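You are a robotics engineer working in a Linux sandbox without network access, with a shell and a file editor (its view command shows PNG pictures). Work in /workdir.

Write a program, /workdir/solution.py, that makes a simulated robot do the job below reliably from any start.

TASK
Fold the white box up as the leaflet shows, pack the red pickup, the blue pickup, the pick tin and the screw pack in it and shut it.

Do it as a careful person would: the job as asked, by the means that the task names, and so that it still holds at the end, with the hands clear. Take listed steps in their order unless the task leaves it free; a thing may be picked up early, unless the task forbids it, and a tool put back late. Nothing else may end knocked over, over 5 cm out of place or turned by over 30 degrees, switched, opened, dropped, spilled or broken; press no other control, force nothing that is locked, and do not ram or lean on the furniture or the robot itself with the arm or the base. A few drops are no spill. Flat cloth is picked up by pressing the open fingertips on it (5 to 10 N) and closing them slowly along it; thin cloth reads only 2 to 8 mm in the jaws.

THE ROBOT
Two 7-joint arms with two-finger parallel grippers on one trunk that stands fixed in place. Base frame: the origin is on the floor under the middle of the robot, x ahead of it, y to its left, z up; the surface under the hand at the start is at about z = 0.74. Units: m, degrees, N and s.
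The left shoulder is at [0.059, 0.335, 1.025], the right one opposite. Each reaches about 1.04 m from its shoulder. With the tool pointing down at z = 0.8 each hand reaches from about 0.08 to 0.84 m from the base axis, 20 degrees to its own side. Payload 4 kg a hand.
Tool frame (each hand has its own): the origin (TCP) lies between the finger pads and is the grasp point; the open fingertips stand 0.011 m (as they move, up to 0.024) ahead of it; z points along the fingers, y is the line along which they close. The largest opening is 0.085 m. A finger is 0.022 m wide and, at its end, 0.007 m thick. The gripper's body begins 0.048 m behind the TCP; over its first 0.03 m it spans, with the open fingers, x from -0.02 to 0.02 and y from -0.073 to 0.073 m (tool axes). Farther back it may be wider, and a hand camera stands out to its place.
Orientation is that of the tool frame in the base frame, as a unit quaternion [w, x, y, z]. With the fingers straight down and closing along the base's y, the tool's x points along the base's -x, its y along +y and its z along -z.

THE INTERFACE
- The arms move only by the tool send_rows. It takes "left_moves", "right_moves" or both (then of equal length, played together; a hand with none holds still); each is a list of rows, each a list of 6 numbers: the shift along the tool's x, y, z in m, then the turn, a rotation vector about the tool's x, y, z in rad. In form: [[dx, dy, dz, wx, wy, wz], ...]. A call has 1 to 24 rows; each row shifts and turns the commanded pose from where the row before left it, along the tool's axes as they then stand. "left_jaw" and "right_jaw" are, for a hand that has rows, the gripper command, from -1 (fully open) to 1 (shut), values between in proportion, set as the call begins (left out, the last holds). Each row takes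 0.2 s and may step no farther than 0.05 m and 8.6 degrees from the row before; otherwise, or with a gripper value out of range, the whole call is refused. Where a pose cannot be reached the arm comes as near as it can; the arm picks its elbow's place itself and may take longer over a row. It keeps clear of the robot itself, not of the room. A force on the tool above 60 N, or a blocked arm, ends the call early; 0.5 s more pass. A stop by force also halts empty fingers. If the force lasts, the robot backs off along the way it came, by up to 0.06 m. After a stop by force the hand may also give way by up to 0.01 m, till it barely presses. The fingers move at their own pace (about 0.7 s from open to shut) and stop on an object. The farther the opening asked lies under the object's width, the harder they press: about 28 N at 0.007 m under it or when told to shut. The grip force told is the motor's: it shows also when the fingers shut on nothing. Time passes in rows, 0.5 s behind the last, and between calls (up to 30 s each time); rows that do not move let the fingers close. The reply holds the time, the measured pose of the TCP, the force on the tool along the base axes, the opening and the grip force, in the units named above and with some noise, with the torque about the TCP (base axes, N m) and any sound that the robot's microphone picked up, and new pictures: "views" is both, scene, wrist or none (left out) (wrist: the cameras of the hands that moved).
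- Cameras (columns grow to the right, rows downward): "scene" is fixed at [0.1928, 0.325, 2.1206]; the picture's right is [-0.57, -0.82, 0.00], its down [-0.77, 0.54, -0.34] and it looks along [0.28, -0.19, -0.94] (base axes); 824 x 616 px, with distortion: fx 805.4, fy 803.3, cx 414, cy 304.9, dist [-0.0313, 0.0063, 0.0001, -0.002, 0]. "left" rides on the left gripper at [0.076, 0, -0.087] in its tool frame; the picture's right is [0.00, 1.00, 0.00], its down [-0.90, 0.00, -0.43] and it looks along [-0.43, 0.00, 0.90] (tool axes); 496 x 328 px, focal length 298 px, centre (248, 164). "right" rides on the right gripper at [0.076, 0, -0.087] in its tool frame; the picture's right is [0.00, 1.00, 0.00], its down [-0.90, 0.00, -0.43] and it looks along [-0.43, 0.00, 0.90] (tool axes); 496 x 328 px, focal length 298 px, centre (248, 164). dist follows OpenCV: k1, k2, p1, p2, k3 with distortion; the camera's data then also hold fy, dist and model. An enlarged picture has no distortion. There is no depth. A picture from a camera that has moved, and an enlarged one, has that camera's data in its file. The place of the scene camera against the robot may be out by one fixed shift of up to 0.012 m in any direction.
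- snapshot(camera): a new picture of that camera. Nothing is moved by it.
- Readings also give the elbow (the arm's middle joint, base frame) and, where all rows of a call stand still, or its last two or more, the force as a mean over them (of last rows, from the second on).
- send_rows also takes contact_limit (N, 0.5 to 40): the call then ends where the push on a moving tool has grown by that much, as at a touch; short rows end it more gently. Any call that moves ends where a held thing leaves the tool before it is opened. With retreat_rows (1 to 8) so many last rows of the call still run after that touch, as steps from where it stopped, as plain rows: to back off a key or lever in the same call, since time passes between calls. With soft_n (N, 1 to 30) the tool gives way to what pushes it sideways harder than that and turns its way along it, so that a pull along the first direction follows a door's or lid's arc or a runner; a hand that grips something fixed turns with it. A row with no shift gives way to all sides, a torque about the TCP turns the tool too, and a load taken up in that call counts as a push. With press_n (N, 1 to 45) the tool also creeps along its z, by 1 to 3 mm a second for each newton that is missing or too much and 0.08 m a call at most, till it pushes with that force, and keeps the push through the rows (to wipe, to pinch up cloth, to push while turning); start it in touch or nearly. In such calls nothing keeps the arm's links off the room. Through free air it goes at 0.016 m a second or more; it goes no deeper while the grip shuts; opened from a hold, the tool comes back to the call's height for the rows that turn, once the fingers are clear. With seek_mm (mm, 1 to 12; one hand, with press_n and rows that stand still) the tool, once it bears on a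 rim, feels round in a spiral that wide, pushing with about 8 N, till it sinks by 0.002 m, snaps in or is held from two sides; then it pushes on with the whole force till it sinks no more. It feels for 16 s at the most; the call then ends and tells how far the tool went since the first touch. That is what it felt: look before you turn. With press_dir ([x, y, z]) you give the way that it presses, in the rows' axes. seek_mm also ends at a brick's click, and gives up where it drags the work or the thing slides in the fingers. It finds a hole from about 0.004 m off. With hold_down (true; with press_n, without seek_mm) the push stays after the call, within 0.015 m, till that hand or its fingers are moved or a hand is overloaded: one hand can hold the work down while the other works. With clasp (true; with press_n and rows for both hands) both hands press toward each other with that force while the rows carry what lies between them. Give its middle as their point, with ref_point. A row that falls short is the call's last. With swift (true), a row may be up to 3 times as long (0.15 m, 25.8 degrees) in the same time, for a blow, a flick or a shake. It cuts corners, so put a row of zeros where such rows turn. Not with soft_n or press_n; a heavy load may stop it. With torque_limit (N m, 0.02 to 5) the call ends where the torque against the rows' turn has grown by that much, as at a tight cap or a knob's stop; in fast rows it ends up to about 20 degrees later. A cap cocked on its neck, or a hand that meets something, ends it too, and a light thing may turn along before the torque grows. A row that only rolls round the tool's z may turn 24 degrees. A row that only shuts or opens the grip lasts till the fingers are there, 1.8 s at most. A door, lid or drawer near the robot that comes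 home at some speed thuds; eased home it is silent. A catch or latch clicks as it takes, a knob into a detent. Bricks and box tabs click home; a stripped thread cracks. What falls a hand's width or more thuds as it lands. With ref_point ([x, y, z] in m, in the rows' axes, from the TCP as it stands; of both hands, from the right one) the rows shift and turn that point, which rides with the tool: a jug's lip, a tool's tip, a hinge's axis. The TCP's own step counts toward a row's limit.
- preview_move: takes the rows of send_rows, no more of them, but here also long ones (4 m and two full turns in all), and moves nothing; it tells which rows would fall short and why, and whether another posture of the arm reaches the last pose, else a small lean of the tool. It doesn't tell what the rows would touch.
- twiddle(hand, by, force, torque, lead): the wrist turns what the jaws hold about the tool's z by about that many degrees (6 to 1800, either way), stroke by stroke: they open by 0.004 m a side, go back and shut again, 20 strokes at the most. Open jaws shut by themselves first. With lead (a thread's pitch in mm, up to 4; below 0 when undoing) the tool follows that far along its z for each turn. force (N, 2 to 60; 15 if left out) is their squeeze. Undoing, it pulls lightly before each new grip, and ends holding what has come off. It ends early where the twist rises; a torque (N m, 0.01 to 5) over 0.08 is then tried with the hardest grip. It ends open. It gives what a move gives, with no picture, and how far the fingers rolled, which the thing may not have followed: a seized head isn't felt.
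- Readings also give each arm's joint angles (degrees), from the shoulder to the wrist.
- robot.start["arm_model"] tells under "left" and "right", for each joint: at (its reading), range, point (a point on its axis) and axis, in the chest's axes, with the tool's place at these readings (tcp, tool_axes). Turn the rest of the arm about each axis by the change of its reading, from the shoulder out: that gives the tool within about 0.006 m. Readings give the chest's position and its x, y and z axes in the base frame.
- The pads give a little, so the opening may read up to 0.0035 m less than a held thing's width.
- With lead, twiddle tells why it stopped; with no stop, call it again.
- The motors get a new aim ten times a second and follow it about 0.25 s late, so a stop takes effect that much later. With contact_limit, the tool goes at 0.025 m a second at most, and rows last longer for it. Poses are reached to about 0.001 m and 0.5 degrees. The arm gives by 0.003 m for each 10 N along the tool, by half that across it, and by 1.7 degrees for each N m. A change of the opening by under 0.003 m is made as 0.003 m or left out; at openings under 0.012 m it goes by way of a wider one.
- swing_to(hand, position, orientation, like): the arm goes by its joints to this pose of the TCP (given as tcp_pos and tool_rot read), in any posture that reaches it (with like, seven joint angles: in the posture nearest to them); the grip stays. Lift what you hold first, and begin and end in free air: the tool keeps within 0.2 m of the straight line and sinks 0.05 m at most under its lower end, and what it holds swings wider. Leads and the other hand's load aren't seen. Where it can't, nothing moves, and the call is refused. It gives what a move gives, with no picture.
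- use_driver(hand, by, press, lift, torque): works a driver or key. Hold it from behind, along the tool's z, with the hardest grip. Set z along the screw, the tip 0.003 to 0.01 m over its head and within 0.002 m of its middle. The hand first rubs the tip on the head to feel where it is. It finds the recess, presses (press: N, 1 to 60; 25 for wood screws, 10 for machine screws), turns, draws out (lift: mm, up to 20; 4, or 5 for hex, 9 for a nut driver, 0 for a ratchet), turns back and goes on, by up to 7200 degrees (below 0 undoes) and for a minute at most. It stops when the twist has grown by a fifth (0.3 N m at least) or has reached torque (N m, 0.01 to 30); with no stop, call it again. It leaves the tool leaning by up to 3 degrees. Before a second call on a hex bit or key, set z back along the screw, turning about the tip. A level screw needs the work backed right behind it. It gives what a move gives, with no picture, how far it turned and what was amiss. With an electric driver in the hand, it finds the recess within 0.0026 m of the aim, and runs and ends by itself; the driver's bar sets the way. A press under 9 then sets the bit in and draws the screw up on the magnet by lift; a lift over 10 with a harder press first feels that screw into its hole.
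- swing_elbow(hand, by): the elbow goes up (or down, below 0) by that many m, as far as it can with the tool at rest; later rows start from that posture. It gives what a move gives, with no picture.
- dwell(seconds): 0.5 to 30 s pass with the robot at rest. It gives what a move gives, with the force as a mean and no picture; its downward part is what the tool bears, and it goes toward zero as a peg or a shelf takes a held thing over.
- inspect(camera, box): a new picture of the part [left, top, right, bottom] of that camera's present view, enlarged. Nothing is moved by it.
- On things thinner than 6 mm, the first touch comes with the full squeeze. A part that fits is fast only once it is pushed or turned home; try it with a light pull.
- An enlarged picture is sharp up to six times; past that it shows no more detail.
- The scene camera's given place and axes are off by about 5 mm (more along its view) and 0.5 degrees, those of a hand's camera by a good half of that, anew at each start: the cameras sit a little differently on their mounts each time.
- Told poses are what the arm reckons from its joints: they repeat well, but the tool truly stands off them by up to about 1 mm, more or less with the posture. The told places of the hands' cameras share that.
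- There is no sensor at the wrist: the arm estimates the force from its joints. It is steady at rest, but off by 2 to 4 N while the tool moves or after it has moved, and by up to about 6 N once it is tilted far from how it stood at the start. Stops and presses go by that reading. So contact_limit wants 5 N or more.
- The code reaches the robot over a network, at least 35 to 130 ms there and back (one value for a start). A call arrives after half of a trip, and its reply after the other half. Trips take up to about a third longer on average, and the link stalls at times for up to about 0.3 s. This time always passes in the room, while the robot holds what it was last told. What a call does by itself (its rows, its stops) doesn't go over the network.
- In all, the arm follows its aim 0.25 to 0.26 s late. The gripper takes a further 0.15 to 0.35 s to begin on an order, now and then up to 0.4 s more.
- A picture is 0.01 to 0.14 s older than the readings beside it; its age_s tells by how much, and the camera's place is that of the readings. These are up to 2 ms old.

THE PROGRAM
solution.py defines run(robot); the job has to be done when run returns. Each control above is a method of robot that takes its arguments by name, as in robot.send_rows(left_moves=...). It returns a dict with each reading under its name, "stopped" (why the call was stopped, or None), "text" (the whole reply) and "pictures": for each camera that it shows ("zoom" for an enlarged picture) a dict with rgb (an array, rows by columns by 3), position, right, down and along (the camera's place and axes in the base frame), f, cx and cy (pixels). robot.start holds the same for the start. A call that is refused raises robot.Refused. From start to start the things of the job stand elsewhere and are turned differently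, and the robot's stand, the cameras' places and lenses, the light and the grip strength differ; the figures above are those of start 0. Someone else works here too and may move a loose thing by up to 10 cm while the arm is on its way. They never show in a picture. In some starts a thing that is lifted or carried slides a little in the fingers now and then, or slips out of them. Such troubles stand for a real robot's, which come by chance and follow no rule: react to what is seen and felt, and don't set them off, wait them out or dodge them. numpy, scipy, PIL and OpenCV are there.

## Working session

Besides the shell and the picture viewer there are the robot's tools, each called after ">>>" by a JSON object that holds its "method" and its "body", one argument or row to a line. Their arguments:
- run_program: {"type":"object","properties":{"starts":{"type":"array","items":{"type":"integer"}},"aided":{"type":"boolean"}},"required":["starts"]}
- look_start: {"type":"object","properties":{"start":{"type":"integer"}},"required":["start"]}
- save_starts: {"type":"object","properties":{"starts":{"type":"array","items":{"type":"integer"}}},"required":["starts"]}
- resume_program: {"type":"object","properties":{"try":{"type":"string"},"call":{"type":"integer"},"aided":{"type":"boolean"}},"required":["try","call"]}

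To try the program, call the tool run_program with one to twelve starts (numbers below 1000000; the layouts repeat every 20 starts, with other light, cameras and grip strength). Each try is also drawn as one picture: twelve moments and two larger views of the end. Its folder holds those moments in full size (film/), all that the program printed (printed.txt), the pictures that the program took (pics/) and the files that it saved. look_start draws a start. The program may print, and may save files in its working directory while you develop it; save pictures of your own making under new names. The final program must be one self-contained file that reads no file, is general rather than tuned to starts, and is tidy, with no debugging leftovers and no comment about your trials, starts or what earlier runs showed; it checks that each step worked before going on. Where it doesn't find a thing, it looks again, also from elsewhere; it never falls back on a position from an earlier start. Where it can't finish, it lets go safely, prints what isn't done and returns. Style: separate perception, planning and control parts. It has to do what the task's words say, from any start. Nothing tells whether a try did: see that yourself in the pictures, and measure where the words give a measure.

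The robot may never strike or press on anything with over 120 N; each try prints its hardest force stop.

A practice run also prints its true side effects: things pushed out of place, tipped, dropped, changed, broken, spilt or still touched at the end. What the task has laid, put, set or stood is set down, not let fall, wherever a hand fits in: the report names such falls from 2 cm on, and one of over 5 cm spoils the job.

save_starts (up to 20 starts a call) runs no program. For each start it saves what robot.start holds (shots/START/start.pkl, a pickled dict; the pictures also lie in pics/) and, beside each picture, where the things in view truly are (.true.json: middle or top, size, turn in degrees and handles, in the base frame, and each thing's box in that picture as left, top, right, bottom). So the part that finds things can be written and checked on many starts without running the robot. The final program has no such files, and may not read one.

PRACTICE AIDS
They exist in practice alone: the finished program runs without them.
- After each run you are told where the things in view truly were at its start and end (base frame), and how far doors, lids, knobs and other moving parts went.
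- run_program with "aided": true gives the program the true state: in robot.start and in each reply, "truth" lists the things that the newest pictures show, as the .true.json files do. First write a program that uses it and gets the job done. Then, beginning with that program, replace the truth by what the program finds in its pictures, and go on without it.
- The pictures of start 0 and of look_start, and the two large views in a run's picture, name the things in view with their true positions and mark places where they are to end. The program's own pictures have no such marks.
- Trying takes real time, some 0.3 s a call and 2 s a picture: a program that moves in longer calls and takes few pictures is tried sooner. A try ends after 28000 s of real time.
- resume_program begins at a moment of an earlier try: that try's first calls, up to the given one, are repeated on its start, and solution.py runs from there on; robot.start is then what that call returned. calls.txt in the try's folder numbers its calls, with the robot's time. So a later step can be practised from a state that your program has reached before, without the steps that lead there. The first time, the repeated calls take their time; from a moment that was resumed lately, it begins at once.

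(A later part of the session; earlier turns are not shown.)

```bash
cd /workdir; cat src/p2_planning.py
```

```text
# --------------------------------------------------------------------------------------------
# Planning: where the box and the things go
# --------------------------------------------------------------------------------------------

SHOULDERS = {'left': np.array([59.0, 335.0, 285.0]), 'right': np.array([59.0, -335.0, 285.0])}
LEAST_STRETCH, MOST_STRETCH = 262.0, 718.0
HOME_POSTURE = np.array([15.0, 15.0, 0.0, 85.0, 0.0, 80.0, 160.0])


def stretch(hand, frame):
    """The distance from the shoulder to the wrist with the tool at this pose."""
    return norm(apply(frame, (0, 0, -WRIST)) - SHOULDERS[hand])


def strain(hand, frame):
    """By how much a pose lies outside the arm's easy reach."""
    distance = stretch(hand, frame)
    return max(0, distance - MOST_STRETCH, LEAST_STRETCH - distance)


class ArmModel:
    """The joints of one arm, in the bench frame."""

    def __init__(self, start, hand):
        model = start['arm_model'][hand]
        chest = pose(np.transpose(start['chest axes']), np.array(start['chest position']) * 1000 - (0, 0, BENCH_HEIGHT))
        self.points = apply(chest, np.array(model['point']) * 1000)
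        self.axes = np.array(model['axis']) @ chest[:3, :3].T
        self.rest = np.array(model['at'])
        self.limits = np.array(model['range']).T + [[4], [-4]]
        self.tool = chest @ pose(np.transpose(model['tool_axes']), np.array(model['tcp']) * 1000)

    def tool_at(self, joints):
        frame = np.eye(4)
        for point, axis, angle in zip(self.points, self.axes, joints - self.rest):
            frame = frame @ turn(point, axis, angle)
        return frame @ self.tool

    def upright_posture(self, goal, joints):
        """Joint angles near these that reach the goal with the elbow straight up."""
        def errors(trial):
            way, swing = difference(goal, self.tool_at(trial))
            return np.r_[way, 300 * swing, 0.1 * trial[2]]

        return least_squares(errors, np.clip(joints, *self.limits + [[1], [-1]]), bounds=self.limits, max_nfev=40).x


def hand_gap(first, first_opening, second, second_opening):
    """The least distance between the two grippers; below 0 they overlap."""
    if norm(apply(first, (0, 0, -160)) - apply(second, (0, 0, -160))) > 420:
        return 50.0
    gaps = []
    for frame, own, other in ((inv(second) @ first, first_opening, second_opening),
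                              (inv(first) @ second, second_opening, first_opening)):
        points, blocks = apply(frame, gripper_skin(own))[:, None], gripper_blocks(other)
        outside = np.maximum(blocks[:, :, 0] - points, points - blocks[:, :, 1])
        gaps.append(np.where(outside.max(2) > 0, norm(np.maximum(outside, 0), axis=2), outside.max(2)).min())
    return min(gaps)


def patch(x0, x1, y0, y1):
    return np.array([(x0, y0), (x1, y0), (x1, y1), (x0, y1)], float)


def rim(polygons, spacing=12):
    """Points along the edges of these polygons."""
    return raised(np.concatenate([np.linspace(a, b, int(norm(b - a) / spacing) + 2) for polygon in map(np.array, polygons)
                                  for a, b in zip(polygon, np.roll(polygon, -1, 0))]))


BLANK_RIM = rim([panel.outline for panel in PANELS.values()])
FINGER_LANES = rim([patch(130, 174, -25, 25), patch(-174, -130, -25, 25), patch(-16, 16, -210, -170)])
TRAY_RIM = rim([patch(-88, 88, -78, 78)])
LID_RIM = rim([PANELS[name].outline for name in ('back', 'near_wing', 'far_wing', 'flap')])


def slide_path(start, end, pivot=(0, 60, 0), steps=6):
    """Poses of the box as it slides over the bench, turning about `pivot`."""
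    swing = wrapped(yaw_of(end) - yaw_of(start))
    path = []
    for share in np.linspace(0, 1, steps + 1):
        rotation = rz(yaw_of(start) + share * swing)
        point = (1 - share) * apply(start, pivot) + share * apply(end, pivot)
        path.append(pose(rotation, point - rotation @ pivot))
    return path


def item_distance(name, frame):
    return BENCH.distance(BENCH.drawn([apply(frame, raised(item_outline(name)))]))


def swept_by_blank(start, site):
    return np.concatenate([apply(frame, BLANK_RIM) for frame in slide_path(start, site)[1:]] + [apply(site, FINGER_LANES)])


def choose_folding_site(bench, blank, items):
    """Where to fold the tray, square to the robot, and which things lie in the way to it."""
    distances = {name: item_distance(name, frame) for name, frame in items.items()}
    farthest = [side_sweep(-1, 0, [147])[0], roll_pinch(*ROLL_PINCHES[2]), roll_path()[-1]]
    options = []
    for x in np.arange(bench.front + 150, bench.front + 230, 8):
        for y in blank[1, 3] + np.arange(-120, 61, 10):
            site = level_pose(x, y, 0)
            swept = swept_by_blank(blank, site)
            room = BENCH.at(bench.room, swept)
            leeway = np.minimum(BENCH.at(bench.room, apply(blank, BLANK_RIM)), 8)
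            slid, lanes = room[:-len(FINGER_LANES)].reshape(-1, len(BLANK_RIM)), room[-len(FINGER_LANES):]
            in_way = [name for name in items if BENCH.at(distances[name], swept).min() < 9]
            cost = (0.4 * norm(site[:2, 3] - blank[:2, 3]) + 60 * len(in_way)
                    + 30 * np.maximum(leeway - slid, 0).max() + 8 * max(0, 16 - lanes.min())
                    + 20 * sum(strain('right', site @ frame) for frame in farthest)
                    + 5 * max(0, y + 430 - bench.wall) + 1.5 * max(0, y - 215) + 0.5 * max(0, 420 - x))
            options.append((cost, site, in_way))
    return min(options, key=lambda option: option[0])[1:]


def choose_packing_site(bench, tray, items):
    """Where the finished tray slides to, so that both hands have room and reach for the rest."""
    distances = [item_distance(name, frame) for name, frame in items.items()]
    far_room = rim([patch(0, 165, -80, 300)])
    extremes = {
        'left': [scoop_pose('near_wing', 70, 0), folded('near_wing', back=86, near_wing=50) @ pinch_pose('near_wing'),
                 ear_finger('near_back_ear', 90, 0, attitude(180, 20, 60)), lid_clasp(156, 95), lid_clasp(131, 100), lid_clasp(116, 112)],
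        'right': [tool((*kind.place[:2], 70), attitude()) for kind in ITEMS.values()] + [wing_finger(116, 114), tucker(155, 50)],
    }
    options = []
    for x in tray[0, 3] + np.arange(-80, 81, 10):
        for y in tray[1, 3] + np.arange(-140, 1, 10):
            site = level_pose(x, y, 0)
            walls, lid = apply(site, TRAY_RIM), apply(site, LID_RIM)
            cost = (0.2 * norm(site[:2, 3] - tray[:2, 3]) + 0.3 * abs(x - 470) + 0.3 * max(0, y - 120)
                    + 10 * max(0, bench.front + 94 - x) + 3 * max(0, y + 490 - bench.wall)
                    + 5 * max(0, 30 - BENCH.at(bench.room, walls).min())
                    + 10 * max(0, 12 - BENCH.at(bench.room, lid).min())
                    + 3 * max(0, 10 - BENCH.at(bench.headroom, apply(site, far_room)).min())
                    + sum(6 * max(0, 42 - BENCH.at(d, walls).min()) + 10 * max(0, 12 - BENCH.at(d, lid).min()) for d in distances)
                    + 15 * sum(max(strain(hand, site @ frame) for frame in extremes[hand]) for hand in HANDS))
            options.append((cost, site))
    return min(options, key=lambda option: option[0])[1]


def choose_parking(bench, name, grasp, items, keep_clear):
    """A free spot for a held thing, near where it was, where the right hand can take it again upright."""
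    taken = BENCH.distance(BENCH.drawn([cv2.convexHull(points[:, :2].astype(np.float32))[:, 0] for points in keep_clear]))
    room = np.minimum(bench.room, taken - 15)
    for other, frame in items.items():
        if other != name:
            room = np.minimum(room, item_distance(other, frame))
    kind = ITEMS[name]
    outline, fingers = rim([item_outline(name)]), rim([patch(-14, 14, -kind.width / 2 - 22, kind.width / 2 + 22)])
    reach = norm(BENCH.points - SHOULDERS['right'][:2], axis=2)
    usable = (reach > 300) & (reach < 680) & (BENCH.points[..., 0] > bench.front + 50) & (room > 28)
    options = []
    for spot in BENCH.points[::3, ::3][usable[::3, ::3]]:
        for swing in (0, -30, 30, -60, 60, -90, 90):
            frame = level_pose(*spot, yaw_of(grasp.item) + swing)
            points, target = apply(frame, outline), grasp_pose(name, grasp, frame, roll=False)
            cost = (0.2 * norm(spot - grasp.item[:2, 3]) + 0.15 * abs(swing) + 8 * max(0, 22 - BENCH.at(room, points).min())
                    + 8 * max(0, 12 - BENCH.at(room, apply(frame, fingers)).min())
                    + 2 * max(0, 70 - BENCH.at(bench.headroom, points).min())
                    + 10 * strain('right', shift(z=40) @ target) + wrist_cost(frame, target))
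            options.append((cost, frame))
    if not options:
        raise Trouble(f'there is no free spot for the {name}')
    return min(options, key=lambda option: option[0])[1]


Grasp = namedtuple('Grasp', 'item rotation pitch opening')
GRASP_HEIGHT = 6.0


def grasp_pose(name, grasp, frame, roll=True):
    """The tool's pose for a thing at `frame`. Once gripped, the thing lies square between the pads."""
    rotation = grasp.rotation if roll else ry(grasp.pitch) @ DOWN
    lowest = HALF_FINGER * abs(rotation[2, 0]) + (grasp.opening / 2 + 7) * abs(rotation[2, 1])
    return frame @ tool((0, 0, GRASP_HEIGHT + lowest), rotation, ITEMS[name].width)


def choose_grasp(name, frame, obstacles):
    """How the right hand takes a thing across its width; `obstacles` are (distance map, height) pairs.

    The tool stays upright unless reach or room call for a lean.
    """
    kind = ITEMS[name]
    turns = range(0, 360, 30) if kind.length == kind.width else (0, 180)
    options = []
    for opening in (kind.width + 22, kind.width + 12):
        skin = gripper_skin(opening, 10)
        for spin in turns:
            item = frame @ pose(rz(spin))
            for pitch in (0, -12, 12, -24, 24, -36, 36):
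                for roll in (0, -6, 6, -12, 12):
                    grasp = Grasp(item, ry(pitch) @ rx(roll) @ DOWN, pitch, opening)
                    target = grasp_pose(name, grasp, item)
                    points = apply(target, skin)
                    room = min([BENCH.at(distance, points[points[:, 2] < height]).min() for distance, height in obstacles])
                    cost = (40 * bool(pitch or roll) + abs(pitch) + 5 * abs(roll) + 20 * strain('right', shift(z=35) @ target)
                            + 20 * max(0, 7 - room) + (kind.width + 22 - opening) + wrist_cost(item, target))
                    options.append((cost, grasp))
    return min(options, key=lambda option: option[0])[1]


def place_in_box(name, box):
    return box @ shift(z=2 * HALF_CARD) @ level_pose(*ITEMS[name].place)


def grasp_in_box(name, frame, box):
    """How to take a thing that lies in the box, with the least turn from there to its place."""
    kind, place = ITEMS[name], place_in_box(name, box)
    swing = 0 if kind.length == kind.width else wrapped(yaw_of(frame) - yaw_of(place), 180)
    return Grasp(pose(rz(yaw_of(place) + swing), (*frame[:2, 3], place[2, 3])), DOWN, 0, kind.width + 11)


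def misplacement(name, frame, box):
    """How far a thing in the box stands out of its place, along either of the box's axes."""
    outline = raised(item_outline(name))
    here, there = (apply(inv(box) @ item, outline) for item in (grasp_in_box(name, frame, box).item, place_in_box(name, box)))
    return np.abs(here - there).max()


def wrist_cost(item, target):
    """How much to avoid a grasp because it winds the right wrist up."""
    return 5 * max(0, 35 - abs(wrapped(yaw_of(item) - bearing('right', target)))) + 0.03 * abs(wrapped(yaw_of(item) + 60))


def bearing(hand, frame):
    """The direction from the shoulder to the wrist; with this spin the last joint is at its limit."""
    x, y, _ = apply(frame, (0, 0, -WRIST)) - SHOULDERS[hand]
    return np.degrees(np.arctan2(y, x))


# --------------------------------------------------------------------------------------------
# Planning: tool paths
# --------------------------------------------------------------------------------------------

def blend(start, end, share):
    """A pose between two others, with the fingertip on a straight line."""
    rotation = start[:3, :3] @ Rotation.from_rotvec(difference(start, end)[1] * share).as_matrix()
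    return tool((1 - share) * apply(start, (0, 0, TIP)) + share * apply(end, (0, 0, TIP)), rotation)


def spin_of(hand, frame):
    """The tool's spin in the bench frame, counted so that the last joint never passes its limit."""
    axis = np.cross(frame[:3, 2], (0, 0, -1))
    upright = frame[:3, :3]
    if norm(axis) > 1e-6:
        upright = rot(axis, np.degrees(np.arctan2(norm(axis), -frame[2, 2]))) @ upright
    spin = np.degrees(np.arctan2(-upright[1, 0], -upright[0, 0]))
    return (spin + 30) % 360 - 30 if hand == 'left' else (spin - bearing(hand, frame)) % 360 - 360 + bearing(hand, frame)


def transit(hand, start, goal, height):
    """Up till the fingertip is at `height`, across, and down to the goal; in the bench frame."""
    tips = [apply(frame, (0, 0, TIP))[2] for frame in (start, goal)]
    height = max(height, min(tips))
    above_start, above_goal = (shift(z=max(0, height - z)) @ frame for z, frame in zip(tips, (start, goal)))
    spin = spin_of(hand, goal) - spin_of(hand, start)
    unspun = above_goal @ pose(rz(spin))
    across = [blend(above_start, unspun, share) @ pose(rz(-spin * share)) for share in (0.25, 0.5, 0.75, 1)]
    return [above_start, *across, goal]


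def look_pose(target, distance, spin, tilt=0):
    """The tool's pose with its camera aimed at `target`, `tilt` off the vertical."""
    camera = rz(spin) @ ry(-tilt)
    rotation = camera @ ry(CAMERA_PITCH) @ DOWN
    return pose(rotation, np.asarray(target, float) + camera @ (0, 0, distance) - rotation @ CAMERA_PLACE)


def backed_off(frame, distance):
    return frame @ shift(z=-distance)


def finger_reach(rotation, direction):
    """How far the end of the shut fingers stands out from their tip along a direction."""
    corners = [(x, y * half, -back) for x in (-HALF_FINGER, HALF_FINGER) for y in (-1, 1)
               for half, back in ((7, 0), (11.5, 5), (11.5, 20))]
    return (np.array(corners) @ rotation.T @ direction).max()


HOLD_ATTITUDE = {'left': attitude(90, 40, 90), 'right': attitude(-90, 40, -90)}
HOLD_HEIGHT = 9.5


def hold_pose(hand, spot, above=0):
    """Shut fingers that lean to their own side and touch the box's floor."""
    return tool((*spot, HOLD_HEIGHT + above), HOLD_ATTITUDE[hand])


DRAGGERS = {'left': ((0, 250, 0), attitude(90, 8, -150)), 'right': ((0, -100, 0), HOLD_ATTITUDE['right'])}


def drag_pose(hand, blank, above):
    """Shut fingers over one end of the flat blank, in the bench frame."""
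    spot, rotation = DRAGGERS[hand]
    return tool(apply(blank, spot) + (0, 0, 2 * HALF_CARD + finger_reach(rotation, (0, 0, -1)) + above), rotation)


def side_finger(sign, x, z):
    return tool((sign * x, 0, z), attitude())


def side_arc(sign, edge, z, angle, squeeze):
    """The finger, pressed `squeeze` into the flat side's edge, lifts it by friction."""
    radius = SIDE_HEIGHT - squeeze
    return side_finger(sign, edge - SIDE_HEIGHT + radius * cosd(angle), z + radius * sind(angle))


def side_sweep(sign, z, angles):
    """The finger gets under the raised side and sweeps it over, well past upright."""
    path = []
    for angle in angles:
        x = SIDE_HINGE + HALF_CARD * sind(angle) + HALF_FINGER
        if angle < 90:
            x += SIDE_HEIGHT * cosd(angle) - np.interp(angle, (15, 40, 80), (10, 8, 0))
            height = max(z + 2, HALF_CARD + SIDE_HEIGHT * sind(angle) - 13)
        else:
            x += 36 * cosd(angle)
            height = HALF_CARD + 36 * sind(angle) - HALF_CARD * cosd(angle)
        path.append(side_finger(sign, x, height))
    return path


def ear_finger(name, side_angle, angle, rotation, gap=0):
    """The fingertip on the outer face of an ear that stands at `angle`."""
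    end, part, _ = name.split('_')
    frame = folded(name, **{f'{end}_side': side_angle, name: angle})
    way = 1 if part == 'back' else -1
    inward = frame[:3, 2]
    point = apply(frame, (ENDS[end] * (SIDE_HINGE + 27), way * (EAR_HINGE + 40), HALF_CARD))
    return tool(point - inward * (HALF_CARD + gap + finger_reach(rotation, inward)), rotation)


def front_arc(z, angle, squeeze):
    """The upright finger on the edge of the inner wall, at an angle about the front wall's hinge."""
    radius = FRONT_HINGE - INNER_EDGE - squeeze
    return tool((0, FRONT_HINGE - HALF_FINGER - radius * cosd(angle), z + radius * sind(angle)), attitude(-90))


def front_finger(y, z, lean):
    """The leading corner of a finger that leans away from the box."""
    return tool((0, y, z), attitude(-90, lean, -90), offset=(HALF_FINGER, 0))


def front_sweep(angle, lean, radius=83):
    return front_finger(FRONT_HINGE - radius * cosd(angle), HALF_CARD + radius * sind(angle), lean)


def roller(y, z, opening, lean=0):
    """The end of the inner finger of the open gripper."""
    return tool((-40, y, z), attitude(0, lean, -90), opening, (0, opening / 2 + 3.5), 3.5)


ROLL_OPENING = 46
ROLL_STAGES = (   # angles of the front wall, its top and the inner wall; the finger's place on the inner wall; its lean
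    (48, 24, 3, 39, 25), (60, 30, 5, 39, 25), (72, 34, 6, 39, 20), (80, 38, 8, 39, 15), (88, 40, 8, 39, 10),
    (88, 55, 12, 39, 5), (88, 70, 14, 38, 0), (88, 80, 14, 37, 0), (88, 85, 22, 36, 0), (88, 85, 34, 36, 0),
    (88, 85, 46, 35, 0))


def roll_path():
    """One finger raises the front wall and rolls the inner wall over the ears."""
    path = []
    for front, top, inner, along, lean in ROLL_STAGES:
        _, y, z = apply(folded('inner', front=front, top=top, inner=inner), (0, INNER_HINGE - along, HALF_CARD - 5))
        path.append(roller(y - 1.5, z, ROLL_OPENING, lean))
    return path


ROLL_PINCHES = (   # opening, height and lean; as the hand rights itself, the inner finger lifts the tabs over the floor
    (36, 26, -4), (28, 22, -8), (22, 20, -12), (18, 22, -9), (14, 24, -6), (0, 25, -3), (0, 25, 0))


def roll_pinch(opening, z, lean):
    """The fingers on both faces of the doubled front wall."""
    opening = max(opening, 12)
    return roller(FRONT_HINGE + opening + 0.4 * lean, z, opening, lean)


def ridge_presser(y, z):
    """The end of the left hand's shut fingers on top of the doubled wall, beside the right hand."""
    return tool((66, y, z), attitude(90, 30, 90))


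TRAY_GRIP = tool((-SIDE_HINGE, -6, 23), attitude(-90, 41, -90))
SCOOP_OPENING = 50
PINCHES = {   # where the left hand pinches each of the lid's flaps from its top edge: x, y, depth, skew
    'near_wing': (-107, 251.5, 20, 10), 'far_wing': (107, 251.5, 20, -10), 'flap': (45, FLAP_EDGE, 24, 0)}


def pinch_pose(name, share=1.0):
    """The pinch in the frame of the flat blank, with that share of its skew."""
    x, y, depth, skew = PINCHES[name]
    return tool((x, y, HALF_CARD), rz(skew * share) @ rx(90), depth=depth)


def tray_tilt(back, tilt):
    """The tray tipped on its front edge to lift a flat lid off the bench; it sinks back as the lid rises."""
    return turn((0, FRONT_HINGE - HALF_CARD, 0), (1, 0, 0), tilt * np.clip((50 - back) / 35, 0, 1))


def scoop_pose(name, back, tilt, gap=0):
    """The open left hand with its rear finger behind the top edge of the lid."""
    x, y, depth, _ = PINCHES[name]
    edge = apply(tray_tilt(back, tilt) @ folded('back', back=back), (x, y, HALF_CARD))
    rotation = rx(max(back, 70)) @ pinch_pose(name, np.clip(back / 70, 0, 1))[:3, :3]
    return tool(edge + (0, gap, 0), rotation, offset=(0, -SCOOP_OPENING / 2), depth=depth)


def lid_frame(swing):
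    """The lid, swung by so much from lying flat: first with the back wall, then on its own hinge."""
    return folded('lid', back=min(swing, 90), lid=max(swing - 90, 0))


LID_OPENING = 75


def lid_raiser(swing, gap=0):
    """The left hand's near finger behind the top edge of the lid."""
    if swing <= 90:
        point = apply(lid_frame(swing), (47, FLAP_HINGE + HALF_CARD, 0)) + (0, gap, -15)
    else:
        point = apply(lid_frame(swing), (47, 254, 0))
    return tool(point, attitude(270), LID_OPENING, (-HALF_FINGER, -LID_OPENING / 2))


def lid_clasp(swing, x):
    """The left hand with one finger on the lid and the other on the far wing, at `x`."""
    on_lid = apply(lid_frame(swing), (0, 252, 0))
    span = apply(lid_frame(swing), (0, 234, 29.5)) - on_lid
    span[0] = np.sqrt(LID_OPENING ** 2 - span @ span)
    on_lid[0] = x - span[0]
    across = unit(span)
    ahead = unit(across * across[2] - (0, 0, 1))
    return tool(on_lid, np.c_[np.cross(across, ahead), across, ahead], LID_OPENING, (-HALF_FINGER, -LID_OPENING / 2))


def wing_finger(swing, x):
    """The right hand's fingertip on the near wing, at `-x`."""
    return tool(apply(lid_frame(swing), (-x, 228, 26.5)), ry(-12) @ attitude(0, 25, -90), offset=(-HALF_FINGER, 0))


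def front_stop(y, z=22):
    return tool((0, y, z), attitude(-90, 30, -90), offset=(HALF_FINGER, 0))


def back_stop(y, z=25):
    return tool((0, y, z), attitude(270, 15, 90), offset=(-HALF_FINGER, 0))


def on_flap(angle):
    """A point on the outer face of the tuck flap, in the frame of the flat lid."""
    return apply(folded('flap', flap=angle), (0, FLAP_HINGE + 23, 0))


TUCK_ANGLE = 113
TUCK_SPAN = on_flap(TUCK_ANGLE) - (0, FLAP_HINGE - 30, 0)
TUCK_OPENING = norm(TUCK_SPAN)


def tucker(swing, flap):
    """The right hand astride the flap's fold: one finger bends the flap in, the other lies on the lid."""
    across = unit(TUCK_SPAN)
    ahead = np.cross((-1, 0, 0), across)
    way = np.sign(ahead[2])
    rotation = np.c_[(-1, 0, 0), way * across, way * ahead]
    return lid_frame(swing) @ tool(on_flap(flap), rotation, TUCK_OPENING, (0, way * TUCK_OPENING / 2))


def lid_presser(swing, gap=0):
    return tool(apply(lid_frame(swing), (0, 252, -gap)), attitude(-90, 20, -90), offset=(-HALF_FINGER, 0))
```

```bash
cd /workdir; cat src/p3_control.py; cat src/aid.py
```

```text
# --------------------------------------------------------------------------------------------
# Control: moving the arms
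# --------------------------------------------------------------------------------------------

class Arms:
    """Sends tool paths to the robot. Poses are given in `frame`, which is a pose on the bench."""

    MOST_ROWS = 24
    MOST_STEP = 45.0
    MOST_TURN = 8.0

    def __init__(self, robot):
        self.robot = robot
        self.reading = robot.start
        self.frame = np.eye(4)
        self.aims = {hand: tool_pose(self.reading, hand) for hand in HANDS}
        self.models = {hand: ArmModel(robot.start, hand) for hand in HANDS}
        self.clicks = 0
        self.load = None    # the name of the thing in the right hand, and how it is gripped

    def aim(self, hand):
        return inv(self.frame) @ self.aims[hand]

    def tip(self, hand):
        return apply(inv(self.frame) @ tool_pose(self.reading, hand), (0, 0, TIP))

    def width(self, hand):
        return self.reading[f'{hand}_width'] * 1000

    def force(self, hand):
        return self.frame[:3, :3].T @ self.reading[f'{hand}_wrist_force']

    def squeeze(self, hand):
        return self.reading[f'{hand}_finger_force']

    def take(self, reading):
        self.reading = reading
        self.clicks += sum(line.count('click') for line in reading['text'].splitlines() if 'heard' in line)

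    def wait(self, seconds):
        self.take(self.robot.dwell(seconds=seconds))

    def grip(self, hand, opening):
        self.move({hand: [self.aim(hand)] * 2}, openings={hand: opening})

    def nudge(self, hand, x=0, y=0, z=0, **options):
        return self.move({hand: shift(x, y, z) @ self.aim(hand)}, **options)

    def withdraw(self, hand, distance):
        self.move({hand: backed_off(self.aim(hand), distance)}, step=20)

    def move(self, paths, step=40, openings=None, touch=None):
        """Follow a pose or a list of poses with each hand named. True if it ended at a touch of `touch` N."""
        paths = {hand: [self.frame @ frame for frame in np.reshape(path, (-1, 4, 4))] for hand, path in paths.items()}
        rows = self._rows(paths, step)
        if not self._hands_clear(rows, openings or {}):
            raise Trouble('the hands would run into each other')
        return self._play(rows, openings or {}, touch)

    def travel(self, goals, height, openings=None):
        """Go to these poses through the air, one hand after the other, with the fingertips at `height` or above."""
        openings = openings or {}
        paths = {hand: transit(hand, self.aims[hand], self.frame @ goal, height) for hand, goal in goals.items()}
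        for order in (list(paths), list(paths)[::-1]):
            plan = {hand: [self.aims[hand]] * (len(paths[hand]) * place) + paths[hand] for place, hand in enumerate(order)}
            if self._hands_clear(self._rows(plan, self.MOST_STEP), openings, 10):
                break
        else:
            raise Trouble("the hands are in each other's way")
        for hand in order:
            jaws = {hand: openings[hand]} if hand in openings else {}
            path = paths[hand]
            if hand == 'left':
                if norm(path[0][:3, 3] - self.aims[hand][:3, 3]) > 1:
                    self._play(self._rows({hand: path[:1]}, self.MOST_STEP), {}, None)
                self._swing(hand, path[1:-1])
                path = path[-1:]
            self._play(self._rows({hand: path}, self.MOST_STEP), jaws, None)

    def unwind(self, hand, goal):
        """Swing to a pose in the posture from which the wrist can make all the job's turns."""
        self._swing_to(hand, goal, self.models[hand].upright_posture(goal, HOME_POSTURE))

    def _swing(self, hand, path):
        """Go by the joints with the elbow up; left to itself, it strays toward the wall beside the bench."""
        way, swing = difference(self.aims[hand], path[-1])
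        stride = 1 if norm(way) > 300 or norm(swing) > 1.7 else 2 if norm(way) > 150 or norm(swing) > 0.6 else 4
        joints = np.array(self.reading[f'{hand}_joint angles'])
        for index, frame in enumerate(path, 1):
            joints = self.models[hand].upright_posture(frame, joints)
            if index % stride == 0:
                self._swing_to(hand, frame, joints)

    def _swing_to(self, hand, frame, joints):
        x, y, z, w = Rotation.from_matrix(frame[:3, :3]).as_quat()
        self.take(self.robot.swing_to(hand=hand, position=((frame[:3, 3] + (0, 0, BENCH_HEIGHT)) / 1000).tolist(),
                                      orientation=[w, x, y, z], like=joints.tolist()))
        if self.reading['stopped']:
            self._resume_from_stop({}, 0)
            raise Trouble(f"the arm was stopped ({self.reading['stopped']})")
        self.aims[hand] = frame

    def _rows(self, paths, step):
        """Both hands' paths cut into equally many short steps, beginning with their present aims."""
        rows = {hand: [self.aims[hand]] for hand in paths}
        for index in range(max(map(len, paths.values()))):
            legs = {hand: (rows[hand][-1], path[min(index, len(path) - 1)]) for hand, path in paths.items()}
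            count = max(max(norm(way) / step, np.degrees(norm(swing)) / self.MOST_TURN)
                        for way, swing in (difference(*leg) for leg in legs.values()))
            count = max(1, int(np.ceil(count - 1e-6)))
            for hand, leg in legs.items():
                rows[hand] += [blend(*leg, (k + 1) / count) for k in range(count)]
        return rows

    def _hands_clear(self, rows, openings, margin=-3):
        count = len(next(iter(rows.values())))
        gaps = []
        for index in sorted({0, *range(count - 1, 0, -max(1, count // 16))}):
            state = [(rows[hand][index] if hand in rows else tool_pose(self.reading, hand),
                      openings.get(hand, self.width(hand))) for hand in HANDS]
            gaps.append(hand_gap(*state[0], *state[1]))
        return min(gaps) >= min(margin, gaps[0] - 3, max(gaps[-1], 0) - 3)

    def _play(self, rows, openings, touch):
        count = len(next(iter(rows.values()))) - 1
        done = 0
        while done < count:
            last = min(count, done + self.MOST_ROWS)
            call = {f'{hand}_jaw': float(np.clip(1 - 2 * opening / FULL_OPENING, -1, 1)) for hand, opening in openings.items()}
            for hand, frames in rows.items():
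                frames = [self.aims[hand]] + frames[done + 1:last + 1]
                call[f'{hand}_moves'] = [np.concatenate(difference(a, b)) * (1e-3, 1e-3, 1e-3, 1, 1, 1)
                                         for a, b in zip(frames, frames[1:])]
                call[f'{hand}_moves'] = np.array(call[f'{hand}_moves']).tolist()
            if touch:
                call['contact_limit'] = touch
            self.take(self.robot.send_rows(**call))
            reason = self.reading['stopped']
            if not reason:
                self.aims.update({hand: frames[last] for hand, frames in rows.items()})
                self._check_tracking(rows)
                done = last
                continue
            number = re.search(r'row (\d+)', reason)
            done = min(last, done + int(number.group(1))) if number else last
            self._resume_from_stop(rows, done)
            if 'held thing' in reason:
                if self.load:
                    raise Slip(f'the {self.load[0]} has slipped out')
                rest = {hand: frames[min(done + 1, count):] for hand, frames in rows.items()}
                return self._play(self._rows(rest, self.MOST_STEP), openings, touch)
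            if touch and 'changed' in reason:
                return True
            raise Trouble(f'the arm was stopped ({reason})')
        return False

    def _resume_from_stop(self, rows, row):
        """A stop takes both hands' aims back to about where the hands are."""
        for hand in HANDS:
            here = tool_pose(self.reading, hand)
            if hand in rows:
                start, end = rows[hand][row - 1:row + 1]
                way = end[:3, 3] - start[:3, 3]
                if norm(way) > 0.1:
                    here = blend(start, end, (here[:3, 3] - start[:3, 3]) @ way / (way @ way))
            self.aims[hand] = here

    def _check_tracking(self, hands):
        for hand in hands:
            way, swing = difference(self.aims[hand], tool_pose(self.reading, hand))
            give = 1 + norm(self.force(hand)) / 40
            if norm(way) > 28 * give or np.degrees(norm(swing)) > 7 * give:
                self.aims[hand] = tool_pose(self.reading, hand)
                raise Trouble(f'the {hand} hand cannot follow its path')

    def touch_down(self, hand, depth):
        """Lower the fingertips till they touch something; their height then, or None."""
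        return self.tip(hand)[2] if self.nudge(hand, z=-depth, step=2, touch=6) else None

    def press_down(self, hand, contact, force):
        """Push on what the fingers touch at the pose `contact`; the push stays till the hand is moved."""
        depth = force / 4.5
        for _ in range(2):
            self.move({hand: shift(z=-depth) @ contact}, step=4)
            depth = np.clip(depth * force / max(self.force(hand)[2], 6), 3, 24)
        self.move({hand: shift(z=-depth) @ contact}, step=4)

    def lift_off(self, hand):
        """Take a hand that presses on the box's floor off it."""
        if self.tip(hand)[2] < 20:
            self.nudge(hand, z=45, step=10)
            self.aims[hand] = tool_pose(self.reading, hand)


# ---------------- development overlay ----------------
import pickle, builtins, sys, traceback, time, copy
np.set_printoptions(suppress=True, linewidth=220, precision=1)
def log(*a):
    with open('log.txt','a') as f: builtins.print(*a,file=f)
TN={'near_side':'left side','far_side':'right side','near_front_ear':'left front ear','far_front_ear':'right front ear','near_back_ear':'left back ear','far_back_ear':'right back ear',
    'front':'front wall','top':'wall top','inner':'inner wall','back':'back wall','lid':'lid','flap':'lid flap','near_wing':'left lid wing','far_wing':'right lid wing'}
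SHORT=dict(zip(TN,'ns fs nfe ffe nbe fbe fr top in bk lid fl nw fw'.split()))
fmt=lambda v:'['+' '.join(f'{x:.1f}' for x in v)+']'
fm0=lambda v:'['+' '.join(f'{x:.0f}' for x in v)+']'
CALLS={}
class Spy:
    def __init__(s,robot): s.robot=robot; s.start=robot.start; s.Refused=robot.Refused; s.truth={}; s.fresh={}; s.n=N0; s.note(robot.start)
    def note(s,r):
        if r.get('truth'): s.fresh={t['name']:t for t in r['truth']}; s.truth.update(s.fresh)
    def __getattr__(s,name):
        f=getattr(s.robot,name)
        def call(**k):
            j=s.job
            if j.carton: CALLS[s.n]=(s.step,pickle.dumps((j.carton.__dict__,j.items,j.arms.frame,j.arms.aims)))
            r=f(**k); s.n+=1; s.note(r); return r
        return call
    def angles(s): return {k:s.fresh['white box '+v]['now'] for k,v in TN.items() if 'white box '+v in s.fresh}
    def frame(s):
        b=s.truth['white box']; A=[(0,0)]; B=[b['centre'][:2]]; ang={k:s.truth['white box '+v]['now'] for k,v in TN.items() if 'white box '+v in s.truth}
        for k,v in TN.items():
            t=s.fresh.get('white box '+v)
            if t and 'white box' in s.fresh and (k in('near_side','far_side','front','back') or (k in('lid','flap') and abs(ang['back'])<2)): A.append(PANELS[k].pivot[:2]); B.append(t['pivot'][:2])
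        A=np.array(A,float); B=np.array(B)*1000; a=A-A.mean(0); c=B-B.mean(0)
        yaw=b['yaw'] if len(A)<3 else np.clip(np.degrees(np.arctan2((a[:,0]*c[:,1]-a[:,1]*c[:,0]).sum(),(a*c).sum())),b['yaw']-.5,b['yaw']+.5)
        return level_pose(*(B.mean(0)-rz(yaw)[:2,:2]@A.mean(0)),yaw)
def caller():
    f=sys._getframe()
    while f and f.f_code.co_name!='experiment' and not (isinstance(f.f_locals.get('self'),Job) and f.f_code.co_name not in('view','look','measure','hold_floor')): f=f.f_back
    return f'{f.f_code.co_name}:{f.f_lineno}' if f else ''
_play=Arms._play
def play(s,rows,openings,touch):
    try: return _play(s,rows,openings,touch)
    finally:
        r=s.reading; out=[]
        for h in rows:
            e=s.tip(h)-apply(s.aim(h),(0,0,TIP)); q=r[h+'_joint angles']
            out.append(f"{h[0]} {fmt(s.tip(h))} e{fm0(e)} F{fm0(s.force(h))} w{s.width(h):.0f}"+(f" g{s.squeeze(h):.0f}" if s.squeeze(h)>3 and s.width(h)>1 else '')+f" s{stretch(h,s.aims[h]):.0f} J{q[2]:.0f},{q[5]:.0f},{q[6]:.0f}"+(f" E{r['left_elbow'][1]:.2f}" if h=='left' else ''))
        if 'right_elbow' in r:
            seg=[np.linspace(np.array(r[h+'_elbow'])*1000-(0,0,BENCH_HEIGHT),apply(tool_pose(r,h),(0,0,-WRIST)),20) for h in HANDS]
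            d=norm(seg[0][:,None]-seg[1],axis=2).min()
            if d<230: out.append(f'ARMS{d:.0f}')
        ang=s.robot.angles() if hasattr(s.robot,'angles') else {}
        old=getattr(s,'ang',{}); ch={k:v for k,v in ang.items() if abs(v-old.get(k,0))>2.5}; s.ang={**old,**ch}
        log(s.robot.n,caller(),' | '.join(out),'STOP '+re.sub(r'stopped in|the force on the tool','',r['stopped'])[:70] if r['stopped'] else '',*[l[:60] for l in r['text'].split('\n') if 'heard' in l],*[f'{SHORT[k]}={v:.0f}' for k,v in ch.items()])
Arms._play=play
_sw=Arms._swing
def sw(s,hand,path):
    t=s.reading['time_s']; _sw(s,hand,path); r=s.reading
    if VERBOSE: log(s.robot.n,'swing',fm0(r[hand+'_joint angles']),f"E{r['left_elbow'][1]:.2f} {r['time_s']-t:.1f}s")
Arms._swing=sw; VERBOSE=False
_hg=hand_gap; GAPS=[]
def hand_gap(*a): GAPS.append(_hg(*a)); return GAPS[-1]
_hc=Arms._hands_clear
def hc(s,*a):
    GAPS.clear(); r=_hc(s,*a)
    if len(a)<3 and (not r or min(GAPS)<3): log('  GAP',caller(),r,fm0(GAPS))
    return r
Arms._hands_clear=hc
_view=Job.view; RECORD=[]
def view(s,hand):
    v=_view(s,hand); v.tag=f'{s.robot.n:03d}_{caller().split(":")[0]}'; v.hand=hand; v.truth=s.robot.fresh
    v.reading={k:x for k,x in s.arms.reading.items() if k not in('pictures','truth')}
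    pic=dict(v.picture); pic['rgb']=cv2.imencode('.png',pic['rgb'])[1]
    ok='white box' in s.robot.fresh
    with open('views.pkl','ab') as f: pickle.dump(dict(tag=v.tag,hand=hand,picture=pic,reading=v.reading,truth=v.truth,frame=s.robot.frame() if ok else None,angles=s.robot.angles(),
        guess=None if s.carton is None else (s.carton.frame,dict(s.carton.angles)),mount=s.cameras[hand].mount,wood=s.cameras[hand].wood),f)
    return v
Job.view=view
def state(s): return ' '.join(f'{SHORT[k]}={v:.0f}' for k,v in s.items() if abs(v)>2.5)
def pstr(F): return fmt([*F[:2,3],yaw_of(F)])
_fit=Job.fit
def fit(s,views,hinges):
    before=s.carton.frame; known='white box' in s.robot.fresh
    with open('fits.txt','a') as f: builtins.print(views[0].tag,*hinges,file=f)
    if not TRUTH:
        r=_fit(s,views,hinges)
        log('  FIT',views[0].tag,'moved',pstr(inv(before)@s.carton.frame),' '.join(f'{SHORT[k]}={s.carton.angles[k]:.0f}' for k in hinges),*(['err',pstr(inv(s.robot.frame())@s.carton.frame),'true',state(s.robot.angles())] if known else []))
        return r
    if known: s.carton.frame=s.robot.frame()
    s.carton.angles.update(s.robot.angles())
    log('  FIT',views[0].tag,pstr(s.carton.frame),'moved',pstr(inv(before)@s.carton.frame),state(s.carton.angles)); return True
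Job.fit=fit
if TRUTH:
    def calibrate(s,views): s.carton.frame=s.robot.frame()
    Job.calibrate=calibrate
else:
    _cal=Job.calibrate
    def calibrate(s,views):
        _cal(s,views)
        if 'white box' in s.robot.truth: log('  CAL err',pstr(inv(s.robot.frame())@s.carton.frame),*[fmt(c.mount) for c in s.cameras.values()])
    Job.calibrate=calibrate
for _n in('choose_folding_site','choose_packing_site','choose_parking'):
    def _w(f=globals()[_n],n=_n):
        def g(*a):
            r=f(*a); log('  PLAN',n,*((pstr(r[0]),r[1],'from',pstr(a[1]),'front',a[0].front,'wall',a[0].wall) if isinstance(r,tuple) else (pstr(r),))); return r
        return g
    globals()[_n]=_w()
_mis=misplacement
def misplacement(n,f,b):
    r=_mis(n,f,b); log('  PLACED',n,f'{r:.1f}',pstr(inv(place_in_box(n,b))@f)); return r
def print(*a): builtins.print(*a); log('SAY',*a,[(f.name,f.lineno) for f in traceback.extract_tb(sys.exc_info()[2])][1:-1] if sys.exc_info()[2] else '')
def run(robot):
    if RESUME: robot.start['pictures']={h:{'rgb':np.full((9,9,3),99,np.uint8)} for h in HANDS}
    spy=Spy(robot); job=Job(spy); spy.job=job; t0=time.time()
    if RESUME:
        job.cameras,job.bench,job.carton,job.items,job.arms.frame,job.arms.aims=RESUME
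        job.cameras={h:Camera.__new__(Camera) for h in HANDS}
        for h in HANDS: job.cameras[h].__dict__=RESUME[0][h]
        job.bench=Bench.__new__(Bench); job.bench.__dict__=RESUME[1]; job.carton=Carton(None); job.carton.__dict__=RESUME[2]
    else:
        pickle.dump({k:v for k,v in robot.start.items() if k!='pictures'}|{'pictures':{h:robot.start['pictures'][h] for h in HANDS}},open('start.pkl','wb'))
    for i,st in enumerate(job.steps()):
        name=st.name; step=lambda:job.perform(st)
        if i<FIRST or i>LAST: continue
        spy.step=i
        if EXPERIMENT and i==FIRST: step=lambda:EXPERIMENT(job)
        log('STEP',i,name,'call',spy.n,f't={job.arms.reading["time_s"]:.0f} real={time.time()-t0:.0f}')
        if job.bench: pickle.dump((spy.n,({h:c.__dict__ for h,c in job.cameras.items()},job.bench.__dict__,job.carton.__dict__,job.items,job.arms.frame,job.arms.aims)),open(f'state{i}.pkl','wb'))
        try: step()
        except Exception as e:
            log('FAIL',i,repr(e)[:300],[(f.name,f.lineno) for f in traceback.extract_tb(e.__traceback__)][1:-1]); builtins.print('FAIL',i,repr(e)[:200])
            if not isinstance(e,Trouble): log(traceback.format_exc()[-900:])
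            break
    else: builtins.print('DONE')
    CALLS[spy.n]=(spy.step,pickle.dumps((job.carton.__dict__,job.items,job.arms.frame,job.arms.aims))); pickle.dump(CALLS,open('calls.pkl','wb'))
    log('END call',spy.n,f't={job.arms.reading["time_s"]:.0f} real={time.time()-t0:.0f}',state(spy.angles()))
```

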